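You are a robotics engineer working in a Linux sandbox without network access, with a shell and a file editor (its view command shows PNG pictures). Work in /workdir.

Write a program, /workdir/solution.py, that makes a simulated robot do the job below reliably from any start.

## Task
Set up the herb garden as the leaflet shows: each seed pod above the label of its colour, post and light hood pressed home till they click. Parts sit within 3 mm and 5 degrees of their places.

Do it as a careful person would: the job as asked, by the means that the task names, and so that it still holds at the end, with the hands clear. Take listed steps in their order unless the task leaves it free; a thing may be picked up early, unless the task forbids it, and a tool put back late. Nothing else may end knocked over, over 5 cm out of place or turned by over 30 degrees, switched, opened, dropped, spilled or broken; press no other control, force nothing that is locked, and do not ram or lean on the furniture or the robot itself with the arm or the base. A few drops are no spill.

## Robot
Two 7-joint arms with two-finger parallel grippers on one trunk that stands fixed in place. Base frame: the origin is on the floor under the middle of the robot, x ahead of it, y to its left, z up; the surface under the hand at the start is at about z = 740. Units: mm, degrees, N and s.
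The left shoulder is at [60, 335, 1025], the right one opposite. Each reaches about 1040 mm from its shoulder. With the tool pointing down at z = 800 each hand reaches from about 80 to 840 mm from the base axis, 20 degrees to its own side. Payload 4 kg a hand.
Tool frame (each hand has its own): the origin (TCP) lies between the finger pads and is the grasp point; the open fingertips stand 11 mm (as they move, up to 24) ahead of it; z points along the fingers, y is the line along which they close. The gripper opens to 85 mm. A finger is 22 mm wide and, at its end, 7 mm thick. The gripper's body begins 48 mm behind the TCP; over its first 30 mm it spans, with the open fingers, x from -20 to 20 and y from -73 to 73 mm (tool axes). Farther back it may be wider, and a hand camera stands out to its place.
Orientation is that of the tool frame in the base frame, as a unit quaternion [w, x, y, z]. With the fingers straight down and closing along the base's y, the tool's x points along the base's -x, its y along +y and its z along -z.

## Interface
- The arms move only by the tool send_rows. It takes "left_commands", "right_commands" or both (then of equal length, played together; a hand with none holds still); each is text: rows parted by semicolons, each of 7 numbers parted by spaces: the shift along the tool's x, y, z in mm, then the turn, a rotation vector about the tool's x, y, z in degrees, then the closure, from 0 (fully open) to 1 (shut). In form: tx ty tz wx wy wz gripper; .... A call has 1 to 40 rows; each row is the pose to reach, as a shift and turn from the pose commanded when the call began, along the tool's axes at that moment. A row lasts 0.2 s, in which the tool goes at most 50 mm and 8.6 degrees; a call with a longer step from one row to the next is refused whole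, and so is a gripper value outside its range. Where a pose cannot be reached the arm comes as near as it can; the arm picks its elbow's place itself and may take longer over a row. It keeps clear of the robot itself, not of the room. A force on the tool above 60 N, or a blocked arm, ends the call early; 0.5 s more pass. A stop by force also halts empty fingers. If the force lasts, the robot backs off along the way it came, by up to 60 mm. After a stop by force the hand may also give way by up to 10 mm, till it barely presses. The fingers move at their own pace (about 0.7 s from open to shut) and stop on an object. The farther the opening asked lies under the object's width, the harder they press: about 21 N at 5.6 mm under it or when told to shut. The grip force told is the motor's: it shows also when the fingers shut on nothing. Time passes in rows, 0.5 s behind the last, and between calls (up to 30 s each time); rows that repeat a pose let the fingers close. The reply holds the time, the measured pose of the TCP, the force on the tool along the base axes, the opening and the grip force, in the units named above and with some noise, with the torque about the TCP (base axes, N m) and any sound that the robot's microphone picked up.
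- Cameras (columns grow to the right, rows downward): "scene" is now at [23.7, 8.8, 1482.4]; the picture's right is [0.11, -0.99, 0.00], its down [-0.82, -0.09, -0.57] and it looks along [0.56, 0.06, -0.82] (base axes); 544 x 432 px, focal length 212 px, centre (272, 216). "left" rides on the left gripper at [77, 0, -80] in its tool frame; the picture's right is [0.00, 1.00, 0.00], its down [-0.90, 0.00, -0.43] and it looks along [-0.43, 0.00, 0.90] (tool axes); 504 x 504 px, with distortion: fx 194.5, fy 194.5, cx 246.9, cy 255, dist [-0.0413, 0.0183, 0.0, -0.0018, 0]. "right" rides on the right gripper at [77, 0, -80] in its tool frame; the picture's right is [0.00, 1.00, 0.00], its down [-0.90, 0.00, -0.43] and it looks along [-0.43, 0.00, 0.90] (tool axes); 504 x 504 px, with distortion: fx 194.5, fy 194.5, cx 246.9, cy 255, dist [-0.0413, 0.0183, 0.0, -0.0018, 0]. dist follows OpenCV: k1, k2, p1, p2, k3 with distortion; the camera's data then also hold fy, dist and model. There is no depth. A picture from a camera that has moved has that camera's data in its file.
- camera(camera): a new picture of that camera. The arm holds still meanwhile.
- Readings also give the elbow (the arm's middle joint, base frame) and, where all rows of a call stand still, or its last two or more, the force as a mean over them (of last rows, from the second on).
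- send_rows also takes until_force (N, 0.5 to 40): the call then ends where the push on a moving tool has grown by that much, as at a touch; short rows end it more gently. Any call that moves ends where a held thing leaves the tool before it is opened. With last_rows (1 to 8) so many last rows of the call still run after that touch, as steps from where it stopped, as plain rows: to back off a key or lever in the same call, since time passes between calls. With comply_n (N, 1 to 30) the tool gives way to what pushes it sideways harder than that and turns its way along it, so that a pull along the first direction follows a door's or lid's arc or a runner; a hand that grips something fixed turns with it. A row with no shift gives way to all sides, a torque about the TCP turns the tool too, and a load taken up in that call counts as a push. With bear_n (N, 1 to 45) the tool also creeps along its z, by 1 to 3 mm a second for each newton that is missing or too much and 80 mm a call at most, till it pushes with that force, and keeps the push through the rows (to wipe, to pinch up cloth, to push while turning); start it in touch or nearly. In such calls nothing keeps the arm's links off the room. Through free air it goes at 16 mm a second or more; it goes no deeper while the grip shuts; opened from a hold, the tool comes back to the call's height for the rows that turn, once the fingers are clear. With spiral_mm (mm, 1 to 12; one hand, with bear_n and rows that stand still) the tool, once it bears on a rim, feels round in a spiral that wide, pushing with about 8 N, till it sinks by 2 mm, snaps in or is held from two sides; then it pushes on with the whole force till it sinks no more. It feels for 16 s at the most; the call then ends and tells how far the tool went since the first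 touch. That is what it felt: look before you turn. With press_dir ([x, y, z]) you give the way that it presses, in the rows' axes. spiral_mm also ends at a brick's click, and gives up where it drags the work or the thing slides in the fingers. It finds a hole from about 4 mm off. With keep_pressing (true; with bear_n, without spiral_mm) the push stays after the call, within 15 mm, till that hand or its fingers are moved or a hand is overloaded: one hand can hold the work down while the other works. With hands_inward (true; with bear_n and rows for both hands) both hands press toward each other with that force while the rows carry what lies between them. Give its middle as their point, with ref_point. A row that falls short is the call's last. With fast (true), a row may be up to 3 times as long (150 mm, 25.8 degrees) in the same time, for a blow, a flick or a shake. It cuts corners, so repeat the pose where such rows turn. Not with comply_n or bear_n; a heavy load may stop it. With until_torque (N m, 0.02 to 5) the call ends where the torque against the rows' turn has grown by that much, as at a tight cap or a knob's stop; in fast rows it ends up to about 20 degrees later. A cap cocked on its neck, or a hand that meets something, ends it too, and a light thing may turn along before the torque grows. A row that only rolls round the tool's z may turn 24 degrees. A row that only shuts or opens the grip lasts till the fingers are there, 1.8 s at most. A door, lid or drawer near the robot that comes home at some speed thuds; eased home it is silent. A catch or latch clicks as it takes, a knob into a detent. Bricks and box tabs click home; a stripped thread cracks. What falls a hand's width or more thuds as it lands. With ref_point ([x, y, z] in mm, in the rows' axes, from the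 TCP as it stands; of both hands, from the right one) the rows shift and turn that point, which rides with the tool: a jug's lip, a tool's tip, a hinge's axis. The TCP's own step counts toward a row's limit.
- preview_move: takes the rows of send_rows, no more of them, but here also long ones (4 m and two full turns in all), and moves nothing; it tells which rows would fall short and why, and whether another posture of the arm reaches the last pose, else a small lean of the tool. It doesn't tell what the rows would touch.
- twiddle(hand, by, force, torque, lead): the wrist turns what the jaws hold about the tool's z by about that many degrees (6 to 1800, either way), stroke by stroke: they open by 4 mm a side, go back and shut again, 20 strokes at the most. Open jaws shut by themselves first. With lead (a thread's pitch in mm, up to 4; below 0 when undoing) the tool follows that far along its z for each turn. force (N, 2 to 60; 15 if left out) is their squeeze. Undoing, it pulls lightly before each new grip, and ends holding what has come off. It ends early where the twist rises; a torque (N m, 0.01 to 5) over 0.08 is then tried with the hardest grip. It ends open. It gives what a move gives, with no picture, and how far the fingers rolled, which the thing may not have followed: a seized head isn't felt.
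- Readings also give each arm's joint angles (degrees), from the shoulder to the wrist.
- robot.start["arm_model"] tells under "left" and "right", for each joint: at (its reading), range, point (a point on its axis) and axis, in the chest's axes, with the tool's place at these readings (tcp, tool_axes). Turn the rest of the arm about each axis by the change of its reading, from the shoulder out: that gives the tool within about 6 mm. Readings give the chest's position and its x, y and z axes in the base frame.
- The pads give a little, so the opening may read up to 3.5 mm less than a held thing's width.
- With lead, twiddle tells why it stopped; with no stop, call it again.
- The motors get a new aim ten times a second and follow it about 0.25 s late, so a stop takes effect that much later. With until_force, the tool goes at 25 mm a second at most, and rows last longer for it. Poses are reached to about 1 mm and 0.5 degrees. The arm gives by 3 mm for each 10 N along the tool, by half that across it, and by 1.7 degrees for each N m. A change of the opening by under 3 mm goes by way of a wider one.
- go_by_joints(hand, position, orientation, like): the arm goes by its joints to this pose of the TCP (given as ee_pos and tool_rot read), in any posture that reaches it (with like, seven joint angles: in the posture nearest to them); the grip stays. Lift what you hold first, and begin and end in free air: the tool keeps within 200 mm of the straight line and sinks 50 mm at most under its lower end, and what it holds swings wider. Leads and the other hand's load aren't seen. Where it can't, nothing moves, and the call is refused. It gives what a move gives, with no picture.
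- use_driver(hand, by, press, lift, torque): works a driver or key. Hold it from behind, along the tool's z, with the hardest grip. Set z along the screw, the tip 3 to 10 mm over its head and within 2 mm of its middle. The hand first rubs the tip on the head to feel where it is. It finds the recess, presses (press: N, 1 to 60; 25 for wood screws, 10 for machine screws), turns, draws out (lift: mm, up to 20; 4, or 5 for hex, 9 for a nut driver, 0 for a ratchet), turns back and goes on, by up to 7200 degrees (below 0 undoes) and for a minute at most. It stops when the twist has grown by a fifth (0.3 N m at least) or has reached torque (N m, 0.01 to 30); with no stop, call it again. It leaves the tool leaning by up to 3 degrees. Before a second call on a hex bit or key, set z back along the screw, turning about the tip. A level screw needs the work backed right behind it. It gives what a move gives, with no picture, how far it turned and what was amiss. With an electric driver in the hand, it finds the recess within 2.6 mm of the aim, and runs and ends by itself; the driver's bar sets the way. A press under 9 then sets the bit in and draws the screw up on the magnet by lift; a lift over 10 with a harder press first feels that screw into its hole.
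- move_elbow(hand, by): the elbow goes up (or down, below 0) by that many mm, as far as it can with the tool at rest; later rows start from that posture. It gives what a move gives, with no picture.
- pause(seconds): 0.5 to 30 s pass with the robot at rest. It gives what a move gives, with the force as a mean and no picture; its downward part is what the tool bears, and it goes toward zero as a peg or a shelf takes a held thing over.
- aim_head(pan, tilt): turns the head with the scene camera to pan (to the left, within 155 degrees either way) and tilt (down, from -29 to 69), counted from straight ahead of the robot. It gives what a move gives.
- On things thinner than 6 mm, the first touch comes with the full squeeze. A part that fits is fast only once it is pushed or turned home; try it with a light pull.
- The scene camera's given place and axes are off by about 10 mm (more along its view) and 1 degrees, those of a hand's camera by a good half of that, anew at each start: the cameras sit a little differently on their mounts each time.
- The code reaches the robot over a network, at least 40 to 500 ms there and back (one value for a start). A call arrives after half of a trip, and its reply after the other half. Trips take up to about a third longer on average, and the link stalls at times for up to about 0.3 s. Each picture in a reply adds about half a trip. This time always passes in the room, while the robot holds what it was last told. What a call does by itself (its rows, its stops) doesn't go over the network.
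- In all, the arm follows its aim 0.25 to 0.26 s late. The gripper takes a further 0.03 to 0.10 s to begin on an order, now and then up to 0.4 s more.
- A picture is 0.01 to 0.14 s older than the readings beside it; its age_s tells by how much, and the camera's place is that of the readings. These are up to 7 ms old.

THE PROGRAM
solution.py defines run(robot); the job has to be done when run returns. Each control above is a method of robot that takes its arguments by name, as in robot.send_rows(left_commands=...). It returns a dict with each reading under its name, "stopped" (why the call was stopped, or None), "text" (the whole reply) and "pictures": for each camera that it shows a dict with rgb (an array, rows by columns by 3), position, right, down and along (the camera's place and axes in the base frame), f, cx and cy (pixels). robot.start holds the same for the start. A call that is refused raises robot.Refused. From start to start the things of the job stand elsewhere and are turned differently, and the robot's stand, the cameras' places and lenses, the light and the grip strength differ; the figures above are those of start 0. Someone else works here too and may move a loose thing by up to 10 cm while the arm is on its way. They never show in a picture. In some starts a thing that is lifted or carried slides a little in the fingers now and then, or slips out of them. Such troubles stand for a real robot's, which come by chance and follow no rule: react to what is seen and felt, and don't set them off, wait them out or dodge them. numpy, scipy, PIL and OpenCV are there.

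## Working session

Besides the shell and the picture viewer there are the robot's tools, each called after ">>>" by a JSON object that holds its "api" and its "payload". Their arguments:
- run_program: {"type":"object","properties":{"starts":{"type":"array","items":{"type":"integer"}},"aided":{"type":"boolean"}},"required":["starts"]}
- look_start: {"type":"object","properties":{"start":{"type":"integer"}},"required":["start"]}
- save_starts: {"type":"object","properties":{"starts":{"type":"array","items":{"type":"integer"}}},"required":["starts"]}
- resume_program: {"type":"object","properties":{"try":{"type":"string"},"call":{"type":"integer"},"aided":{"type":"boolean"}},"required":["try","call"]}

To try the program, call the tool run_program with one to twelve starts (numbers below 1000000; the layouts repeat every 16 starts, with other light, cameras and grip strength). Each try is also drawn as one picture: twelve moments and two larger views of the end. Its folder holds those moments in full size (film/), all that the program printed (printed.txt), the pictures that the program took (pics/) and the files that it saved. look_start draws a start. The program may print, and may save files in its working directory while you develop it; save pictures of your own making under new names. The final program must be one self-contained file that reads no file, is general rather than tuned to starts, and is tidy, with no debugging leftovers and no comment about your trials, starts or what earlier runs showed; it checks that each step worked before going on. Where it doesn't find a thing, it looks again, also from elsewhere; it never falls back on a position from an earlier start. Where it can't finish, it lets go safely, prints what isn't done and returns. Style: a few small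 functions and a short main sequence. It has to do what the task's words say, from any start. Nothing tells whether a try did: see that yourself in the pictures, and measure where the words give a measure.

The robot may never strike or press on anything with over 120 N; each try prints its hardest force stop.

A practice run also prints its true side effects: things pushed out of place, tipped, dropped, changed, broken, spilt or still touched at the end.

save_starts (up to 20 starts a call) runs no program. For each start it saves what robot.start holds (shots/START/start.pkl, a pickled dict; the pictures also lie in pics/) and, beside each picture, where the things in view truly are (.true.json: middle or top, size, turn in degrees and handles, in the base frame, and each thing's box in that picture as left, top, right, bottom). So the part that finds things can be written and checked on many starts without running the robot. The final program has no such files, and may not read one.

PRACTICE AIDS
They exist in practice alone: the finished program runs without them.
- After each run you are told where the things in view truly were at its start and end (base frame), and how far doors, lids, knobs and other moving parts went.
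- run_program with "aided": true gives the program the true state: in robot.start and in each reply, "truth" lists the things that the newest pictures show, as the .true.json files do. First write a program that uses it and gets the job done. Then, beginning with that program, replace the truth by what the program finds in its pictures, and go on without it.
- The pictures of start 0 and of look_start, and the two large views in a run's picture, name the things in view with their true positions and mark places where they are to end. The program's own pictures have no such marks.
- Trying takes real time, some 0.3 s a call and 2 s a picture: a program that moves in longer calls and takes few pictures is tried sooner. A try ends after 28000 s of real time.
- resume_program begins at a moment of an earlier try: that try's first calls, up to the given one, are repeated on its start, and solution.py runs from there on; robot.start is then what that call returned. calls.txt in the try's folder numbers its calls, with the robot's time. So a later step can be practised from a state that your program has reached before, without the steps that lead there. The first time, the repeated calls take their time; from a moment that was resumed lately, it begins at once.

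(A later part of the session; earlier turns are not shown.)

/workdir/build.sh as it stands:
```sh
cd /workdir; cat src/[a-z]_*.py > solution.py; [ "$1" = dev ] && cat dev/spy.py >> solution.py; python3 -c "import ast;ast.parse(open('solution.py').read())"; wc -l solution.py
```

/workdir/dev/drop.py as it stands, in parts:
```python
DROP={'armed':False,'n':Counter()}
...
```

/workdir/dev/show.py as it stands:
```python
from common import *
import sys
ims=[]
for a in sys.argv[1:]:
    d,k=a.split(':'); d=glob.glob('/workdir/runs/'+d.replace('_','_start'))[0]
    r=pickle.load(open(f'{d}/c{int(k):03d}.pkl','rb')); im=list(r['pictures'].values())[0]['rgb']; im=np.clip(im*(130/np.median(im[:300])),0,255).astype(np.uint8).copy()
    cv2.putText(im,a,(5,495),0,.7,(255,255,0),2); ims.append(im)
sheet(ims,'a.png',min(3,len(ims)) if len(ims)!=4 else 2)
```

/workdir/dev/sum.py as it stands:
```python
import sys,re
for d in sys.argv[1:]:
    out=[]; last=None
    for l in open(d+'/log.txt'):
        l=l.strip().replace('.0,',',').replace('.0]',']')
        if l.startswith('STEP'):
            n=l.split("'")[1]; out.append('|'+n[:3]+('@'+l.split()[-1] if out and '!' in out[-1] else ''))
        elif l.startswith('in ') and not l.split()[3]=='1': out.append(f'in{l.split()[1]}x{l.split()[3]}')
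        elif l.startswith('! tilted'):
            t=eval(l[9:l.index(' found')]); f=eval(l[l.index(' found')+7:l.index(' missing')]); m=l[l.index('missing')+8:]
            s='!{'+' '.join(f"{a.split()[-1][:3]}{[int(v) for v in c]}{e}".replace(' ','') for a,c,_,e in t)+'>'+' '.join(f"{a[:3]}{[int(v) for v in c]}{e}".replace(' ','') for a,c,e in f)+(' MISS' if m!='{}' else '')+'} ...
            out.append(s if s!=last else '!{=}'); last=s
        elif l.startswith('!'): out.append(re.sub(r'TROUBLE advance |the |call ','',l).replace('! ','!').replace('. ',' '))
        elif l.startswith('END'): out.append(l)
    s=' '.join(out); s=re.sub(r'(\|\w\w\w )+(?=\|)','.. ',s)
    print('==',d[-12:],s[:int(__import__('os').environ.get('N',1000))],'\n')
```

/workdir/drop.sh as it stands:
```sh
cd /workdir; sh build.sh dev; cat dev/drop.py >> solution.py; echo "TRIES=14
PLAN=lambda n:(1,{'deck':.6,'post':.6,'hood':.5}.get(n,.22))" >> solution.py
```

```bash
cd /workdir; sh drop.sh
```

```text
1424 solution.py
```

>>> {"api": "run_program", "payload": {"starts": [164,174,184,185,186,187,188,189,190,191,194,196], "aided": true}}

```text
start 164: the program ran to its end; ended at 1316 s after 585 calls; force stops 0; side effects: none; picture: runs/030_start164/film.png
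truly, at the start (base frame, mm): herb garden tank middle [430.0, 30.0, 775.0], turned -68.0 degrees; planting deck middle [718.0, 0.0, 755.0], turned -89.0 degrees; net pot middle [639.0, 251.0, 759.0], turned 27.0 degrees; green seed pod middle [723.0, 258.0, 763.0], turned -142.0 degrees; sprouting dome middle [482.0, -332.0, 758.0], turned 31.0 degrees; net pot middle [841.0, 287.0, 759.0], turned 71.0 degrees; blue seed pod middle [705.0, 310.0, 763.0], turned 53.0 degrees; sprouting dome middle [557.0, -213.0, 758.0], turned -86.0 degrees; net pot middle [520.0, 272.0, 759.0], turned 43.0 degrees; red seed pod middle [618.0, 9.0, 763.0], turned 45.0 degrees; sprouting dome middle [454.0, -207.0, 758.0], turned 143.0 degrees; net pot middle [425.0, 240.0, 759.0], turned 53.0 degrees; yellow seed pod middle [766.0, 348.0, 763.0], turned 71.0 degrees; sprouting dome middle [709.0, -307.0, 758.0], turned -166.0 degrees; lamp post middle [683.0, -222.0, 831.0], turned -113.0 degrees; grow light hood middle [572.0, 466.0, 752.0], turned -32.0 degrees
truly, at the end (base frame, mm): herb garden tank middle [430.0, 30.0, 775.0], turned -68.0 degrees; planting deck middle [413.0, 22.0, 819.0], turned 112.0 degrees; net pot middle [431.0, -22.0, 806.0], turned 22.0 degrees; green seed pod middle [370.0, 125.0, 814.0], turned -169.0 degrees; sprouting dome middle [431.0, -22.0, 836.0], turned 67.0 degrees; net pot middle [455.0, -82.0, 806.0], turned 31.0 degrees; blue seed pod middle [395.0, 65.0, 814.0], turned 32.0 degrees; sprouting dome middle [394.0, 65.0, 836.0], turned -52.0 degrees; net pot middle [395.0, 65.0, 806.0], turned 36.0 degrees; red seed pod middle [431.0, -22.0, 814.0], turned -125.0 degrees; sprouting dome middle [371.0, 125.0, 836.0], turned 163.0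 degrees; net pot middle [371.0, 125.0, 806.0], turned 35.0 degrees; yellow seed pod middle [455.0, -81.0, 814.0], turned 34.0 degrees; sprouting dome middle [456.0, -82.0, 836.0], turned -59.0 degrees; lamp post middle [476.0, 48.0, 855.0], turned -68.0 degrees; grow light hood middle [442.0, 34.0, 936.0], turned -68.0 degrees

start 174: the program ran to its end; ended at 901 s after 435 calls; force stops 0; side effects: none; picture: runs/030_start174/film.png
truly, at the start (base frame, mm): herb garden tank middle [564.0, 83.0, 775.0], turned -89.0 degrees; planting deck middle [716.0, 65.0, 755.0], turned -92.0 degrees; net pot middle [768.0, 344.0, 759.0], turned 112.0 degrees; green seed pod middle [434.0, 175.0, 763.0], turned 132.0 degrees; sprouting dome middle [455.0, -305.0, 758.0], turned -62.0 degrees; net pot middle [368.0, 218.0, 759.0], turned 114.0 degrees; blue seed pod middle [834.0, 392.0, 763.0], turned 175.0 degrees; sprouting dome middle [365.0, -4.0, 758.0], turned 125.0 degrees; net pot middle [548.0, 317.0, 759.0], turned 57.0 degrees; red seed pod middle [680.0, 314.0, 763.0], turned -153.0 degrees; sprouting dome middle [634.0, -161.0, 758.0], turned 21.0 degrees; net pot middle [434.0, 93.0, 759.0], turned -120.0 degrees; yellow seed pod middle [849.0, 309.0, 763.0], turned 135.0 degrees; sprouting dome middle [757.0, -213.0, 758.0], turned -57.0 degrees; lamp post middle [659.0, -258.0, 831.0], turned -118.0 degrees; grow light hood middle [595.0, 494.0, 752.0], turned -153.0 degrees
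truly, at the end (base frame, mm): herb garden tank middle [562.0, 89.0, 775.0], turned -89.0 degrees; planting deck middle [544.0, 90.0, 819.0], turned -89.0 degrees; net pot middle [547.0, -22.0, 806.0], turned 110.0 degrees; green seed pod middle [542.0, 200.0, 814.0], turned 64.0 degrees; sprouting dome middle [546.0, -22.0, 836.0], turned -33.0 degrees; net pot middle [544.0, 136.0, 806.0], turned 102.0 degrees; blue seed pod middle [544.0, 136.0, 814.0], turned 155.0 degrees; sprouting dome middle [542.0, 201.0, 836.0], turned 46.0 degrees; net pot middle [545.0, 42.0, 806.0], turned 56.0 degrees; red seed pod middle [544.0, 42.0, 814.0], turned 179.0 degrees; sprouting dome middle [543.0, 137.0, 836.0], turned 100.0 degrees; net pot middle [543.0, 201.0, 806.0], turned -143.0 degrees; yellow seed pod middle [547.0, -22.0, 814.0], turned -121.0 degrees; sprouting dome middle [545.0, 43.0, 836.0], turned 1.0 degrees; lamp post middle [612.0, 90.0, 855.0], turned -90.0 degrees; grow light hood middle [575.0, 89.0, 936.0], turned -90.0 degrees

start 184: the program ran to its end; ended at 1003 s after 422 calls; force stops 0; side effects: none; picture: runs/030_start184/film.png
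truly, at the start (base frame, mm): herb garden tank middle [512.0, 18.0, 775.0], turned 172.0 degrees; planting deck middle [768.0, -25.0, 755.0], turned -86.0 degrees; net pot middle [531.0, 259.0, 759.0], turned 173.0 degrees; green seed pod middle [725.0, 306.0, 763.0], turned 18.0 degrees; sprouting dome middle [549.0, -364.0, 758.0], turned 135.0 degrees; net pot middle [579.0, 194.0, 759.0], turned 153.0 degrees; blue seed pod middle [796.0, 164.0, 763.0], turned -81.0 degrees; sprouting dome middle [810.0, -274.0, 758.0], turned 2.0 degrees; net pot middle [660.0, 193.0, 759.0], turned -173.0 degrees; red seed pod middle [781.0, 311.0, 763.0], turned -47.0 degrees; sprouting dome middle [508.0, -138.0, 758.0], turned -168.0 degrees; net pot middle [662.0, 325.0, 759.0], turned 83.0 degrees; yellow seed pod middle [424.0, 258.0, 763.0], turned 123.0 degrees; sprouting dome middle [591.0, -180.0, 758.0], turned 48.0 degrees; lamp post middle [684.0, -262.0, 831.0], turned -65.0 degrees; grow light hood middle [685.0, 476.0, 752.0], turned 167.0 degrees
truly, at the end (base frame, mm): herb garden tank middle [511.0, 16.0, 775.0], turned 171.0 degrees; planting deck middle [515.0, 34.0, 819.0], turned -9.0 degrees; net pot middle [468.0, 41.0, 806.0], turned 161.0 degrees; green seed pod middle [625.0, 17.0, 814.0], turned 10.0 degrees; sprouting dome middle [468.0, 40.0, 836.0], turned 143.0 degrees; net pot middle [625.0, 17.0, 806.0], turned 157.0 degrees; blue seed pod middle [561.0, 27.0, 814.0], turned -105.0 degrees; sprouting dome middle [404.0, 50.0, 836.0], turned 23.0 degrees; net pot middle [560.0, 27.0, 806.0], turned -180.0 degrees; red seed pod middle [469.0, 41.0, 814.0], turned -43.0 degrees; sprouting dome middle [625.0, 18.0, 836.0], turned -155.0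 degrees; net pot middle [405.0, 50.0, 806.0], turned 70.0 degrees; yellow seed pod middle [405.0, 51.0, 814.0], turned 113.0 degrees; sprouting dome middle [560.0, 27.0, 836.0], turned 55.0 degrees; lamp post middle [504.0, -33.0, 855.0], turned 172.0 degrees; grow light hood middle [509.0, 4.0, 936.0], turned 172.0 degrees

start 185: the program ran to its end; ended at 1045 s after 480 calls; force stops 0; side effects: none; picture: runs/030_start185/film.png
truly, at the start (base frame, mm): herb garden tank middle [566.0, 0.0, 775.0], turned -90.0 degrees; planting deck middle [717.0, 26.0, 755.0], turned 87.0 degrees; net pot middle [741.0, 285.0, 759.0], turned 115.0 degrees; green seed pod middle [544.0, 239.0, 763.0], turned -69.0 degrees; sprouting dome middle [713.0, -204.0, 758.0], turned 148.0 degrees; net pot middle [668.0, 301.0, 759.0], turned -115.0 degrees; blue seed pod middle [802.0, 241.0, 763.0], turned 41.0 degrees; sprouting dome middle [497.0, -261.0, 758.0], turned -29.0 degrees; net pot middle [426.0, 204.0, 759.0], turned 100.0 degrees; red seed pod middle [400.0, 273.0, 763.0], turned -79.0 degrees; sprouting dome middle [359.0, -17.0, 758.0], turned 128.0 degrees; net pot middle [386.0, 367.0, 759.0], turned 16.0 degrees; yellow seed pod middle [659.0, 230.0, 763.0], turned -163.0 degrees; sprouting dome middle [686.0, -317.0, 758.0], turned -143.0 degrees; lamp post middle [579.0, -313.0, 831.0], turned -89.0 degrees; grow light hood middle [643.0, 446.0, 752.0], turned -20.0 degrees
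truly, at the end (base frame, mm): herb garden tank middle [567.0, -1.0, 775.0], turned -90.0 degrees; planting deck middle [549.0, -1.0, 819.0], turned 90.0 degrees; net pot middle [549.0, 46.0, 806.0], turned 83.0 degrees; green seed pod middle [549.0, 110.0, 814.0], turned -49.0 degrees; sprouting dome middle [549.0, 110.0, 836.0], turned 144.0 degrees; net pot middle [549.0, 110.0, 806.0], turned -96.0 degrees; blue seed pod middle [549.0, 46.0, 814.0], turned -2.0 degrees; sprouting dome middle [548.0, 46.0, 836.0], turned 14.0 degrees; net pot middle [549.0, -113.0, 806.0], turned 90.0 degrees; red seed pod middle [549.0, -48.0, 814.0], turned -107.0 degrees; sprouting dome middle [549.0, -113.0, 836.0], turned -77.0 degrees; net pot middle [549.0, -49.0, 806.0], turned 31.0 degrees; yellow seed pod middle [549.0, -113.0, 814.0], turned 166.0 degrees; sprouting dome middle [548.0, -49.0, 836.0], turned -110.0 degrees; lamp post middle [616.0, -1.0, 855.0], turned -90.0 degrees; grow light hood middle [579.0, -1.0, 936.0], turned -90.0 degrees

start 186: the program ran to its end; ended at 1124 s after 515 calls; force stops 0; side effects: none; picture: runs/030_start186/film.png
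truly, at the start (base frame, mm): herb garden tank middle [486.0, 14.0, 775.0], turned -132.0 degrees; planting deck middle [711.0, 10.0, 755.0], turned -91.0 degrees; net pot middle [508.0, 252.0, 759.0], turned 101.0 degrees; green seed pod middle [649.0, 211.0, 763.0], turned 26.0 degrees; sprouting dome middle [718.0, -304.0, 758.0], turned 60.0 degrees; net pot middle [359.0, 276.0, 759.0], turned -38.0 degrees; blue seed pod middle [386.0, 212.0, 763.0], turned 44.0 degrees; sprouting dome middle [564.0, -249.0, 758.0], turned -71.0 degrees; net pot middle [725.0, 224.0, 759.0], turned -176.0 degrees; red seed pod middle [665.0, 279.0, 763.0], turned -164.0 degrees; sprouting dome middle [452.0, -227.0, 758.0], turned 126.0 degrees; net pot middle [572.0, 210.0, 759.0], turned 168.0 degrees; yellow seed pod middle [805.0, 359.0, 763.0], turned -174.0 degrees; sprouting dome middle [569.0, -365.0, 758.0], turned 14.0 degrees; lamp post middle [686.0, -215.0, 831.0], turned -66.0 degrees; grow light hood middle [571.0, 452.0, 752.0], turned 48.0 degrees
truly, at the end (base frame, mm): herb garden tank middle [492.0, 14.0, 775.0], turned -133.0 degrees; planting deck middle [479.0, 26.0, 819.0], turned -133.0 degrees; net pot middle [511.0, 60.0, 806.0], turned 115.0 degrees; green seed pod middle [555.0, 108.0, 814.0], turned 42.0 degrees; sprouting dome middle [404.0, -56.0, 836.0], turned 46.0 degrees; net pot middle [447.0, -9.0, 806.0], turned -37.0 degrees; blue seed pod middle [511.0, 59.0, 814.0], turned 144.0 degrees; sprouting dome middle [510.0, 60.0, 836.0], turned -69.0 degrees; net pot middle [404.0, -57.0, 806.0], turned 152.0 degrees; red seed pod middle [446.0, -9.0, 814.0], turned -148.0 degrees; sprouting dome middle [555.0, 109.0, 836.0], turned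 101.0 degrees; net pot middle [555.0, 108.0, 806.0], turned -158.0 degrees; yellow seed pod middle [403.0, -56.0, 814.0], turned 165.0 degrees; sprouting dome middle [446.0, -9.0, 836.0], turned 29.0 degrees; lamp post middle [529.0, -20.0, 855.0], turned -132.0 degrees; grow light hood middle [501.0, 5.0, 936.0], turned -132.0 degrees

start 187: the program ran to its end; ended at 1593 s after 647 calls; force stops 0; side effects: none; picture: runs/030_start187/film.png
truly, at the start (base frame, mm): herb garden tank middle [625.0, 34.0, 775.0], turned -89.0 degrees; planting deck middle [765.0, 26.0, 755.0], turned -89.0 degrees; net pot middle [446.0, 174.0, 759.0], turned -94.0 degrees; green seed pod middle [869.0, 387.0, 763.0], turned 136.0 degrees; sprouting dome middle [688.0, -218.0, 758.0], turned 102.0 degrees; net pot middle [617.0, 339.0, 759.0], turned -66.0 degrees; blue seed pod middle [771.0, 351.0, 763.0], turned -90.0 degrees; sprouting dome middle [480.0, -120.0, 758.0], turned -41.0 degrees; net pot middle [769.0, 291.0, 759.0], turned 87.0 degrees; red seed pod middle [397.0, 396.0, 763.0], turned 34.0 degrees; sprouting dome middle [465.0, 1.0, 758.0], turned 134.0 degrees; net pot middle [461.0, 80.0, 759.0], turned 109.0 degrees; yellow seed pod middle [504.0, 305.0, 763.0], turned -106.0 degrees; sprouting dome middle [392.0, -259.0, 758.0], turned 102.0 degrees; lamp post middle [770.0, -245.0, 831.0], turned -69.0 degrees; grow light hood middle [558.0, 543.0, 752.0], turned -14.0 degrees
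truly, at the end (base frame, mm): herb garden tank middle [625.0, 34.0, 775.0], turned -89.0 degrees; planting deck middle [606.0, 33.0, 819.0], turned -89.0 degrees; net pot middle [604.0, 145.0, 806.0], turned -93.0 degrees; green seed pod middle [605.0, 145.0, 814.0], turned 87.0 degrees; sprouting dome middle [606.0, -15.0, 836.0], turned 135.0 degrees; net pot middle [607.0, -15.0, 806.0], turned -76.0 degrees; blue seed pod middle [606.0, 80.0, 814.0], turned -138.0 degrees; sprouting dome middle [605.0, 80.0, 836.0], turned -61.0 degrees; net pot middle [605.0, 80.0, 806.0], turned 104.0 degrees; red seed pod middle [607.0, -16.0, 814.0], turned 65.0 degrees; sprouting dome middle [604.0, 144.0, 836.0], turned 124.0 degrees; net pot middle [606.0, -79.0, 806.0], turned 120.0 degrees; yellow seed pod middle [606.0, -80.0, 814.0], turned -106.0 degrees; sprouting dome middle [606.0, -78.0, 836.0], turned 138.0 degrees; lamp post middle [701.0, -105.0, 795.0], turned -89.0 degrees; grow light hood middle [558.0, 543.0, 752.0], turned -14.0 degrees
Not done: post, hood
Because the tries for this step are used up

start 188: the program ran to its end; ended at 850 s after 422 calls; force stops 0; side effects: none; picture: runs/030_start188/film.png
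truly, at the start (base frame, mm): herb garden tank middle [628.0, 36.0, 775.0], turned -87.0 degrees; planting deck middle [773.0, 50.0, 755.0], turned -90.0 degrees; net pot middle [437.0, 200.0, 759.0], turned -167.0 degrees; green seed pod middle [570.0, 349.0, 763.0], turned -176.0 degrees; sprouting dome middle [563.0, -187.0, 758.0], turned 24.0 degrees; net pot middle [503.0, 288.0, 759.0], turned 33.0 degrees; blue seed pod middle [742.0, 235.0, 763.0], turned 13.0 degrees; sprouting dome middle [409.0, -217.0, 758.0], turned 62.0 degrees; net pot middle [622.0, 246.0, 759.0], turned 81.0 degrees; red seed pod middle [497.0, 181.0, 763.0], turned -145.0 degrees; sprouting dome middle [467.0, 117.0, 758.0], turned 106.0 degrees; net pot middle [684.0, 250.0, 759.0], turned 94.0 degrees; yellow seed pod middle [792.0, 439.0, 763.0], turned 179.0 degrees; sprouting dome middle [483.0, 9.0, 758.0], turned -25.0 degrees; lamp post middle [777.0, -193.0, 831.0], turned -91.0 degrees; grow light hood middle [517.0, 517.0, 752.0], turned 6.0 degrees
truly, at the end (base frame, mm): herb garden tank middle [630.0, 36.0, 775.0], turned -87.0 degrees; planting deck middle [612.0, 35.0, 819.0], turned -88.0 degrees; net pot middle [613.0, -12.0, 806.0], turned -163.0 degrees; green seed pod middle [608.0, 147.0, 814.0], turned 179.0 degrees; sprouting dome middle [613.0, -12.0, 836.0], turned 57.0 degrees; net pot middle [616.0, -77.0, 806.0], turned 32.0 degrees; blue seed pod middle [610.0, 82.0, 814.0], turned -15.0 degrees; sprouting dome middle [616.0, -77.0, 836.0], turned 74.0 degrees; net pot middle [607.0, 147.0, 806.0], turned 71.0 degrees; red seed pod middle [613.0, -12.0, 814.0], turned -142.0 degrees; sprouting dome middle [611.0, 81.0, 836.0], turned 160.0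 degrees; net pot middle [610.0, 82.0, 806.0], turned 27.0 degrees; yellow seed pod middle [615.0, -77.0, 814.0], turned 133.0 degrees; sprouting dome middle [607.0, 147.0, 836.0], turned -38.0 degrees; lamp post middle [680.0, 38.0, 855.0], turned -88.0 degrees; grow light hood middle [642.0, 37.0, 936.0], turned -87.0 degrees

start 189: the program ran to its end; ended at 1531 s after 582 calls; force stops 0; side effects: none; picture: runs/030_start189/film.png
truly, at the start (base frame, mm): herb garden tank middle [548.0, -8.0, 775.0], turned -92.0 degrees; planting deck middle [713.0, 43.0, 755.0], turned 84.0 degrees; net pot middle [390.0, 23.0, 759.0], turned 3.0 degrees; green seed pod middle [797.0, 235.0, 763.0], turned 140.0 degrees; sprouting dome middle [411.0, -276.0, 758.0], turned -105.0 degrees; net pot middle [429.0, 345.0, 759.0], turned -84.0 degrees; blue seed pod middle [674.0, 359.0, 763.0], turned -56.0 degrees; sprouting dome middle [387.0, -127.0, 758.0], turned -31.0 degrees; net pot middle [418.0, 128.0, 759.0], turned -104.0 degrees; red seed pod middle [347.0, 78.0, 763.0], turned -161.0 degrees; sprouting dome middle [774.0, -338.0, 758.0], turned 11.0 degrees; net pot middle [579.0, 226.0, 759.0], turned -158.0 degrees; yellow seed pod middle [498.0, 257.0, 763.0], turned -28.0 degrees; sprouting dome middle [603.0, -255.0, 758.0], turned 146.0 degrees; lamp post middle [694.0, -181.0, 831.0], turned -84.0 degrees; grow light hood middle [573.0, 453.0, 752.0], turned 2.0 degrees
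truly, at the end (base frame, mm): herb garden tank middle [548.0, -8.0, 775.0], turned -92.0 degrees; planting deck middle [529.0, -7.0, 819.0], turned 88.0 degrees; net pot middle [532.0, 104.0, 806.0], turned 18.0 degrees; green seed pod middle [533.0, 104.0, 814.0], turned 92.0 degrees; sprouting dome middle [527.0, -55.0, 836.0], turned -92.0 degrees; net pot middle [525.0, -119.0, 806.0], turned -57.0 degrees; blue seed pod middle [531.0, 39.0, 814.0], turned -57.0 degrees; sprouting dome middle [532.0, 104.0, 836.0], turned -32.0 degrees; net pot middle [531.0, 40.0, 806.0], turned -154.0 degrees; red seed pod middle [527.0, -55.0, 814.0], turned -134.0 degrees; sprouting dome middle [526.0, -119.0, 836.0], turned 177.0 degrees; net pot middle [528.0, -55.0, 806.0], turned -170.0 degrees; yellow seed pod middle [525.0, -120.0, 814.0], turned -29.0 degrees; sprouting dome middle [531.0, 39.0, 836.0], turned -156.0 degrees; lamp post middle [792.0, -43.0, 749.0], turned 0.0 degrees; grow light hood middle [573.0, 453.0, 752.0], turned 2.0 degrees
Not done: post, hood
Because the tries for this step are used up

start 190: the program ran to its end; ended at 1338 s after 566 calls; force stops 0; side effects: none; picture: runs/030_start190/film.png
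truly, at the start (base frame, mm): herb garden tank middle [564.0, 83.0, 775.0], turned -89.0 degrees; planting deck middle [716.0, 65.0, 755.0], turned -92.0 degrees; net pot middle [768.0, 344.0, 759.0], turned 112.0 degrees; green seed pod middle [434.0, 175.0, 763.0], turned 132.0 degrees; sprouting dome middle [455.0, -305.0, 758.0], turned -62.0 degrees; net pot middle [368.0, 218.0, 759.0], turned 114.0 degrees; blue seed pod middle [834.0, 392.0, 763.0], turned 175.0 degrees; sprouting dome middle [365.0, -4.0, 758.0], turned 125.0 degrees; net pot middle [548.0, 317.0, 759.0], turned 57.0 degrees; red seed pod middle [680.0, 314.0, 763.0], turned -153.0 degrees; sprouting dome middle [634.0, -161.0, 758.0], turned 21.0 degrees; net pot middle [434.0, 93.0, 759.0], turned -120.0 degrees; yellow seed pod middle [849.0, 309.0, 763.0], turned 135.0 degrees; sprouting dome middle [757.0, -213.0, 758.0], turned -57.0 degrees; lamp post middle [659.0, -258.0, 831.0], turned -118.0 degrees; grow light hood middle [595.0, 494.0, 752.0], turned -153.0 degrees
truly, at the end (base frame, mm): herb garden tank middle [564.0, 87.0, 775.0], turned -90.0 degrees; planting deck middle [546.0, 88.0, 819.0], turned -90.0 degrees; net pot middle [545.0, 41.0, 806.0], turned 98.0 degrees; green seed pod middle [545.0, 200.0, 814.0], turned 87.0 degrees; sprouting dome middle [546.0, -24.0, 836.0], turned -43.0 degrees; net pot middle [545.0, 134.0, 806.0], turned 100.0 degrees; blue seed pod middle [545.0, 134.0, 814.0], turned 147.0 degrees; sprouting dome middle [545.0, 200.0, 836.0], turned 123.0 degrees; net pot middle [546.0, -24.0, 806.0], turned -60.0 degrees; red seed pod middle [546.0, 41.0, 814.0], turned 177.0 degrees; sprouting dome middle [545.0, 134.0, 836.0], turned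 100.0 degrees; net pot middle [545.0, 200.0, 806.0], turned -120.0 degrees; yellow seed pod middle [546.0, -23.0, 814.0], turned 141.0 degrees; sprouting dome middle [545.0, 41.0, 836.0], turned 4.0 degrees; lamp post middle [614.0, 88.0, 855.0], turned -90.0 degrees; grow light hood middle [576.0, 88.0, 936.0], turned -90.0 degrees

start 191: the program ran to its end; ended at 1122 s after 496 calls; force stops 0; side effects: none; picture: runs/030_start191/film.png
truly, at the start (base frame, mm): herb garden tank middle [476.0, -108.0, 775.0], turned 21.0 degrees; planting deck middle [714.0, 58.0, 755.0], turned -90.0 degrees; net pot middle [368.0, 115.0, 759.0], turned 105.0 degrees; green seed pod middle [695.0, 242.0, 763.0], turned -88.0 degrees; sprouting dome middle [532.0, -367.0, 758.0], turned 179.0 degrees; net pot middle [418.0, 239.0, 759.0], turned -159.0 degrees; blue seed pod middle [351.0, 176.0, 763.0], turned 78.0 degrees; sprouting dome middle [383.0, -387.0, 758.0], turned -159.0 degrees; net pot middle [610.0, 168.0, 759.0], turned -67.0 degrees; red seed pod middle [546.0, 213.0, 763.0], turned -98.0 degrees; sprouting dome middle [436.0, -302.0, 758.0], turned 99.0 degrees; net pot middle [832.0, 314.0, 759.0], turned -16.0 degrees; yellow seed pod middle [701.0, 334.0, 763.0], turned 171.0 degrees; sprouting dome middle [701.0, -362.0, 758.0], turned -176.0 degrees; lamp post middle [702.0, -239.0, 831.0], turned -85.0 degrees; grow light hood middle [528.0, 453.0, 752.0], turned 52.0 degrees
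truly, at the end (base frame, mm): herb garden tank middle [475.0, -109.0, 775.0], turned 21.0 degrees; planting deck middle [482.0, -127.0, 819.0], turned -159.0 degrees; net pot middle [377.0, -167.0, 806.0], turned 82.0 degrees; green seed pod middle [377.0, -166.0, 814.0], turned -89.0 degrees; sprouting dome middle [437.0, -144.0, 836.0], turned -176.0 degrees; net pot middle [526.0, -110.0, 806.0], turned -175.0 degrees; blue seed pod middle [437.0, -143.0, 814.0], turned 100.0 degrees; sprouting dome middle [586.0, -87.0, 836.0], turned 152.0 degrees; net pot middle [437.0, -143.0, 806.0], turned -58.0 degrees; red seed pod middle [525.0, -110.0, 814.0], turned -86.0 degrees; sprouting dome middle [377.0, -166.0, 836.0], turned 104.0 degrees; sprouting dome middle [525.0, -109.0, 836.0], turned -153.0 degrees; lamp post middle [457.0, -62.0, 855.0], turned 21.0 degrees; grow light hood middle [471.0, -97.0, 936.0], turned 21.0 degrees; pan support middle [568.0, -485.0, 765.0], turned 80.0 degrees; large burner crown middle [533.0, -615.0, 750.0], turned -55.0 degrees

start 194: the program ran to its end; ended at 946 s after 434 calls; force stops 0; side effects: none; picture: runs/030_start194/film.png
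truly, at the start (base frame, mm): herb garden tank middle [403.0, -12.0, 775.0], turned -20.0 degrees; planting deck middle [723.0, 0.0, 755.0], turned -90.0 degrees; net pot middle [562.0, 155.0, 759.0], turned -65.0 degrees; green seed pod middle [622.0, 206.0, 763.0], turned -109.0 degrees; sprouting dome middle [719.0, -355.0, 758.0], turned 119.0 degrees; net pot middle [777.0, 295.0, 759.0], turned 70.0 degrees; blue seed pod middle [699.0, 212.0, 763.0], turned 135.0 degrees; sprouting dome middle [518.0, -172.0, 758.0], turned 11.0 degrees; net pot middle [415.0, 146.0, 759.0], turned -177.0 degrees; red seed pod middle [696.0, 267.0, 763.0], turned 74.0 degrees; sprouting dome middle [482.0, -287.0, 758.0], turned -50.0 degrees; net pot middle [579.0, 277.0, 759.0], turned -62.0 degrees; yellow seed pod middle [362.0, 266.0, 763.0], turned -53.0 degrees; sprouting dome middle [601.0, -300.0, 758.0], turned -72.0 degrees; lamp post middle [695.0, -203.0, 831.0], turned -97.0 degrees; grow light hood middle [562.0, 496.0, 752.0], turned 37.0 degrees
truly, at the end (base frame, mm): herb garden tank middle [403.0, -12.0, 775.0], turned -20.0 degrees; planting deck middle [397.0, -29.0, 819.0], turned -20.0 degrees; net pot middle [501.0, -68.0, 806.0], turned -80.0 degrees; green seed pod middle [292.0, 9.0, 814.0], turned -116.0 degrees; net pot middle [440.0, -46.0, 806.0], turned 47.0 degrees; blue seed pod middle [353.0, -13.0, 814.0], turned 143.0 degrees; sprouting dome middle [292.0, 9.0, 836.0], turned 54.0 degrees; net pot middle [292.0, 9.0, 806.0], turned 171.0 degrees; sprouting dome middle [352.0, -13.0, 836.0], turned -51.0 degrees; net pot middle [353.0, -14.0, 806.0], turned -80.0 degrees; sprouting dome middle [440.0, -46.0, 836.0], turned -67.0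 degrees; lamp post middle [420.0, 34.0, 855.0], turned -20.0 degrees; grow light hood middle [407.0, -1.0, 936.0], turned -20.0 degrees; pan support middle [568.0, -485.0, 765.0], turned 80.0 degrees; large burner crown middle [533.0, -615.0, 750.0], turned -55.0 degrees

start 196: the program ran to its end; ended at 1072 s after 462 calls; force stops 0; side effects: none; picture: runs/030_start196/film.png
truly, at the start (base frame, mm): herb garden tank middle [430.0, 30.0, 775.0], turned -68.0 degrees; planting deck middle [718.0, 0.0, 755.0], turned -89.0 degrees; net pot middle [639.0, 251.0, 759.0], turned 27.0 degrees; green seed pod middle [723.0, 258.0, 763.0], turned -142.0 degrees; sprouting dome middle [482.0, -332.0, 758.0], turned 31.0 degrees; net pot middle [841.0, 287.0, 759.0], turned 71.0 degrees; blue seed pod middle [705.0, 310.0, 763.0], turned 53.0 degrees; sprouting dome middle [557.0, -213.0, 758.0], turned -86.0 degrees; net pot middle [520.0, 272.0, 759.0], turned 43.0 degrees; red seed pod middle [618.0, 9.0, 763.0], turned 45.0 degrees; sprouting dome middle [454.0, -207.0, 758.0], turned 143.0 degrees; net pot middle [425.0, 240.0, 759.0], turned 53.0 degrees; yellow seed pod middle [766.0, 348.0, 763.0], turned 71.0 degrees; sprouting dome middle [709.0, -307.0, 758.0], turned -166.0 degrees; lamp post middle [683.0, -222.0, 831.0], turned -113.0 degrees; grow light hood middle [572.0, 466.0, 752.0], turned -32.0 degrees
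truly, at the end (base frame, mm): herb garden tank middle [430.0, 29.0, 775.0], turned -68.0 degrees; planting deck middle [414.0, 22.0, 819.0], turned -68.0 degrees; net pot middle [431.0, -22.0, 806.0], turned 22.0 degrees; green seed pod middle [372.0, 124.0, 814.0], turned -167.0 degrees; sprouting dome middle [431.0, -22.0, 836.0], turned 70.0 degrees; net pot middle [456.0, -82.0, 806.0], turned 29.0 degrees; blue seed pod middle [396.0, 64.0, 814.0], turned 31.0 degrees; sprouting dome middle [395.0, 65.0, 836.0], turned -51.0 degrees; net pot middle [396.0, 64.0, 806.0], turned 38.0 degrees; red seed pod middle [431.0, -22.0, 814.0], turned 36.0 degrees; sprouting dome middle [372.0, 124.0, 836.0], turned 165.0 degrees; net pot middle [372.0, 125.0, 806.0], turned 65.0 degrees; yellow seed pod middle [456.0, -83.0, 814.0], turned 35.0 degrees; sprouting dome middle [456.0, -82.0, 836.0], turned -113.0 degrees; lamp post middle [476.0, 48.0, 855.0], turned -68.0 degrees; grow light hood middle [441.0, 34.0, 936.0], turned -68.0 degrees
```

```bash
cd /workdir; grep -l BUG runs/030_*/log.txt; cat runs/030_*/log.txt | grep -c "DROP"; N=2600 python3 dev/sum.py runs/030_start{187,189}; N=700 python3 dev/sum.py runs/030_start{164,174}
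```

```text
runs/030_start189/log.txt
48
== 030_start187 .. |pot !DROP at [558 123 876.] 48 !{pot[520,143,759]83>pot[521,141,760]83} |pot@74 .. |pot !DROP at [612 198 896.] 115 !{pot[520,143,759]83>pot[521,142,760]83} |pot@141 |pot !aside pot 83 0 157 |pot@174 .. |blu !it slipped out of fingers 216 !{>} |blu@242 .. |dom !DROP at [537  73 886.] 299 !{=} |dom@325 |dom !DROP at [576  29 896.] 350 !{>dom[571,20,834]1} |dom@376 .. |dom !DROP at [ 506 -163  819.] 418 !{>} |dom@444 |pos !DROP at [708 -91 925.] 468 !{pos[701,-105,795]55>pos[274,446,861]0} |pos@493 !post is not where it was 496 !{pos[701,-105,795]55>} |pos@521 !aside post 0 None 521 !post can't be gripped where it is 521 !{=} |pos@546 !aside post 0 None 546 !post can't be gripped where it is 546 !{=} |pos@572 !aside post 0 None 572 !post can't be gripped where it is 572 !{=} |pos@596 !aside post 0 None 596 !post can't be gripped where it is 596 !{=} |pos@621 !aside post 0 None 621 !post can't be gripped where it is 621 !{=} END 647 1593.2 cpu 392 


== 030_start164 |dec !DROP at [591   4 849.] 37 !{dec[558,-3,776]32 pod[603,6,765]42>dec[563,-3,768]32 MISS} |dec@63 !aside deck 32 0 63 |dec@80 .. |gre !DROP at [527 187 817.] 173 !{pod[537,7,753]90>red[537,7,753]89} |gre@199 .. |red !aside red 89 90 231 |red@245 !aside red 90 0 245 |red@262 !red is not where it was 269 !{>} |red@295 .. |dom !DROP at [ 468 -246  796.] 371 !{=} |dom@396 |dom !DROP at [ 676 -277  966.] 422 !{dom[320,-340,761]90>dom[321,-340,761]90} |dom@447 !aside dome 90 0 447 |dom@464 |pos !DROP at [559 -60 926.] 488 !{>} |pos@513 |hoo !DROP at [543 314 788.] 539 !{=} |hoo@566 END 585 1316.4 cpu 278 

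== 030_start174 .. |pot !DROP at [681 309 856.] 96 !{pot[730,340,759]83>pot[729,342,760]82} |pot@122 !aside pot 82 0 122 |pot@138 |gre !DROP at [482 187 897.] 163 !{>} |gre@189 .. |dom !DROP at [430  70 832.] 263 !{=} |dom@289 .. |hoo !DROP at [612 321 857.] 382 !{=} |hoo@408 in0.1x4 END 435 900.8 cpu 128 
```

```bash
cd /workdir; grep "^survey" runs/030_start187/log.txt | tail -6 | cut -c1-200; grep "^survey" runs/030_start189/log.txt | tail -6 | cut -c1-200; awk '$1>=296 && $1<=312' runs/030_start189/spy.txt | cut -c1-220; grep -A8 "aside dome 179 90 call 287" runs/030_start189/log.txt | cut -c1-150;  ls runs/030_start187 | grep -E "c4[6-9]"| tr '\n' ' '; ls runs/030_start189 | grep -E "c4[0-5]"| tr '\n' ' '
```

```text
survey 516 ('green', 'blue', 'red', 'yellow') [606.8  31.5] -89 [('hood', 552, 512, 752, 0), ('post', 719, -418, 825, 0)] [[0.7, 2.2, 13.8, 0.3, -0.4, -0.5], [0.0, -2.8, -7.6, 0.0, -0.1, 0.2]]
survey 541 ('green', 'blue', 'red', 'yellow') [606.8  31.5] -89 [('hood', 552, 513, 752, 0), ('post', 724, -432, 825, 0)] [[0.7, 2.2, 13.8, 0.3, -0.4, -0.5], [0.0, -2.8, -7.6, 0.0, -0.1, 0.2]]
survey 566 ('green', 'blue', 'red', 'yellow') [606.7  31.7] -89 [('hood', 552, 513, 752, 0), ('post', 712, -448, 825, 0)] [[0.7, 2.2, 13.8, 0.3, -0.4, -0.5], [0.0, -2.8, -7.6, 0.0, -0.1, 0.2]]
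survey 591 ('green', 'blue', 'red', 'yellow') [606.6  31.5] -89 [('hood', 552, 513, 752, 0), ('post', 720, -421, 825, 0)] [[0.7, 2.2, 13.8, 0.3, -0.4, -0.5], [0.0, -2.8, -7.6, 0.0, -0.1, 0.2]]
survey 616 ('green', 'blue', 'red', 'yellow') [606.9  31.4] -89 [('hood', 552, 513, 752, 0), ('post', 722, -429, 831, 0)] [[0.7, 2.2, 13.8, 0.3, -0.4, -0.5], [0.0, -2.8, -7.6, 0.0, -0.1, 0.2]]
survey 641 ('green', 'blue', 'red', 'yellow') [606.8  31.6] -90 [('hood', 552, 513, 752, 0), ('post', 714, -450, 825, 0)] [[0.7, 2.2, 13.8, 0.3, -0.4, -0.5], [0.0, -2.8, -7.6, 0.0, -0.1, 0.2]]
survey 447 ('green', 'blue', 'red', 'yellow') [529.2  -7.1] -92 [('hood', 574, 423, 752, 0), ('post', 792, -41, 765, 92)] [[8.8, -1.5, -3.7, -0.6, 0.2, -0.0], [0.8, -2.5, 5.0, -0.3, 0.3, 0.1]]
survey 472 ('green', 'blue', 'red', 'yellow') [529.3  -7. ] -92 [('hood', 574, 424, 752, 0), ('post', 792, -41, 765, 92)] [[8.8, -1.5, -3.7, -0.6, 0.2, -0.0], [0.8, -2.5, 5.0, -0.3, 0.3, 0.1]]
survey 497 ('green', 'blue', 'red', 'yellow') [529.2  -7.1] -92 [('hood', 574, 423, 752, 0), ('post', 677, -455, 861, 0)] [[8.8, -1.5, -3.7, -0.6, 0.2, -0.0], [0.8, -2.5, 5.0, -0.3, 0.3, 0.1]]
survey 525 ('green', 'blue', 'red', 'yellow') [529.2  -7.1] -92 [('hood', 574, 423, 752, 0), ('post', 793, -41, 749, 90)] [[8.8, -1.5, -3.7, -0.6, 0.2, -0.0], [0.8, -2.5, 5.0, -0.3, 0.3, 0.1]]
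survey 550 ('green', 'blue', 'red', 'yellow') [529.2  -7. ] -92 [('hood', 574, 423, 752, 0)] [[8.8, -1.5, -3.7, -0.6, 0.2, -0.0], [0.8, -2.5, 5.0, -0.3, 0.3, 0.1]]
survey 575 ('green', 'blue', 'red', 'yellow') [529.2  -7.2] -92 [('hood', 574, 423, 752, 0), ('post', 685, -479, 831, 0)] [[8.8, -1.5, -3.7, -0.6, 0.2, -0.0], [0.8, -2.5, 5.0, -0.3, 0.3, 0.1]]
297 send put_aside 696.5 right [567.7, -202.7, 798.1] w 42.5 F [0.4, -0.2, 0.3] [-13, 60, -4, 79, -44, 72, 140]  
298 send rise 699.3 right [569.0, -201.3, 1008.8] w 42.5 F [0.8, 0.5, 0.4] [-12, 43, -3, 71, -43, 90, 122]  
299 go_by_joints REFUSED it found no way there; nothing moved
300 go_b by_joints 707.3 right [624.9, -16.3, 1009.9] w 42.5 F [-0.4, 0.8, -0.8] [29, 42, 1, 53, 0, 75, 1]  
301 go_by_joints REFUSED it found no way there; nothing moved
302 go_b by_joints 709.7 right [641.0, 68.2, 1009.4] w 42.5 F [-0.1, -0.1, 0.4] [34, 54, 0, 29, 0, 88, 0]  
303 go_by_joints REFUSED it found no way there; nothing moved
304 go_b by_joints 711.2 right [625.5, 90.7, 1009.2] w 42.5 F [-0.2, -0.8, 0.8] [37, 54, 0, 29, 0, 88, 0]  
305 send swing 713.2 right [628.2, 95.8, 1009.6] w 42.5 F [0.0, -0.7, -0.4] [37, 66, 4, 2, -2, 105, -9]  
306 send come_over 714.7 right [628.7, 97.7, 1000.2] w 42.5 F [0.0, 1.0, -1.1] [37, 66, 5, 2, -5, 105, -15]  
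307 send set_down 719.5 right [631.7, 104.4, 976.5] w 42.5 F [-0.1, 0.3, -0.2] [35, 69, 21, 1, -27, 105, -26]  
308 send_rows REFUSED row 1 steps farther than a row can; nothing moved
309 send unload 721.5 right [631.5, 102.8, 986.9] w 42.5 F [-0.4, 0.6, -0.2] [35, 67, 23, 2, -28, 105, -26]  
310 send rise 723.3 right [607.4, 85.8, 1010.1] w 42.5 F [-0.2, -0.3, -0.2] [40, 55, 23, 27, -25, 95, -20]  
311 go_b by_joints 731.6 right [567.6, -203.6, 1009.9] w 42.5 F [0.7, 0.3, -0.3] [-12, 42, -2, 72, -43, 90, 122]  
312 send come_over 734.2 right [568.4, -203.7, 812.8] w 42.5 F [0.6, 0.0, -0.1] [-13, 59, -4, 79, -44, 73, 139]  
! aside dome 179 90 call 287
  plan 8.42 right [ 565. -193.] [103.  50.] [-100.  -40.] w 42.0
    292 is_as_thought dome [0.85] d [-0.1  0.9 -0. ] -0.0 err [-0.8  1.1  0.5  0.  -0. ]
    292 follow dome [0.84] d [-0. -0. -0.] -0.0 err [-0.8  1.1  0.5  0.  -0. ]
    294 follow dome [0.94] d [-0.1  0.1 -0. ] 0.0 err [-0.9  1.2  0.5  0.  -0. ]
    296 follow dome [0.9] d [-0.2  0.1 -0. ] 0.0 err [-0.1  1.3 -0.5  0.   1. ]
! TROUBLE advance BUG end /     return _send(self,rows,**o) /   File "solution.py", line 362, in send /     self.reading = self.robot.send_rows(**{f"{
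    336 find_garden deck [0.61] d [ 0.5 -0.7  0. ] -0.0 err [ 0.2 -0.1  0.  -0.   0. ]
! tilted [('ting dome', [566.0, -194.0, 758.0], 32.0, 180)] found [('dome', [565.0, -194.0, 758.0], 179)] missing {}
c460.pkl c464.pkl c466.pkl c472.pkl c474.pkl c476.pkl c478.pkl c482.pkl c484.pkl c486.pkl c488.pkl c491.pkl c493.pkl c496.pkl c402.pkl c404.pkl c406.pkl c408.pkl c412.pkl c414.pkl c416.pkl c418.pkl c422.pkl c424.pkl c427.pkl c431.pkl c433.pkl c435.pkl c437.pkl c441.pkl c443.pkl c445.pkl c447.pkl c450.pkl c452.pkl c456.pkl c458.pkl 
```

```bash
cd /workdir/dev; (python3 rs.py 030_187 488 post > o1.txt &  python3 rs.py 030_189 447 post > o2.txt; wait); cat o1.txt o2.txt; python3 show.py 030_187:472 030_187:474 030_187:476 030_189:431 030_189:433 030_189:441
```

```text
   post 0.26 [860.5 -74.2 750.4] 89
   post 0.26 [860.3 -93.1 750.4] 89
   post 0.24 [860.6 -66.3 750.4] 90
   post 0.24 [860.7 -59.2 750.4] 90
   post 0.23 [861.7 -74.5 749. ] 90
48 [('post', [701.0, -105.0, 795.0], -89.0, 55)]
   post 0.27 [790.7 -40.6 766.9] 92
   post 0.23 [790.4 -40.5 767.4] 91
   post 0.22 [786.6 -40.  764.8] 91
   post 0.21 [ 689.4 -458.2  825. ] 0
   post 0.21 [ 687.8 -452.6  831. ] 0
45 [('post', [792.0, -43.0, 749.0], 0.0, 90)]
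```

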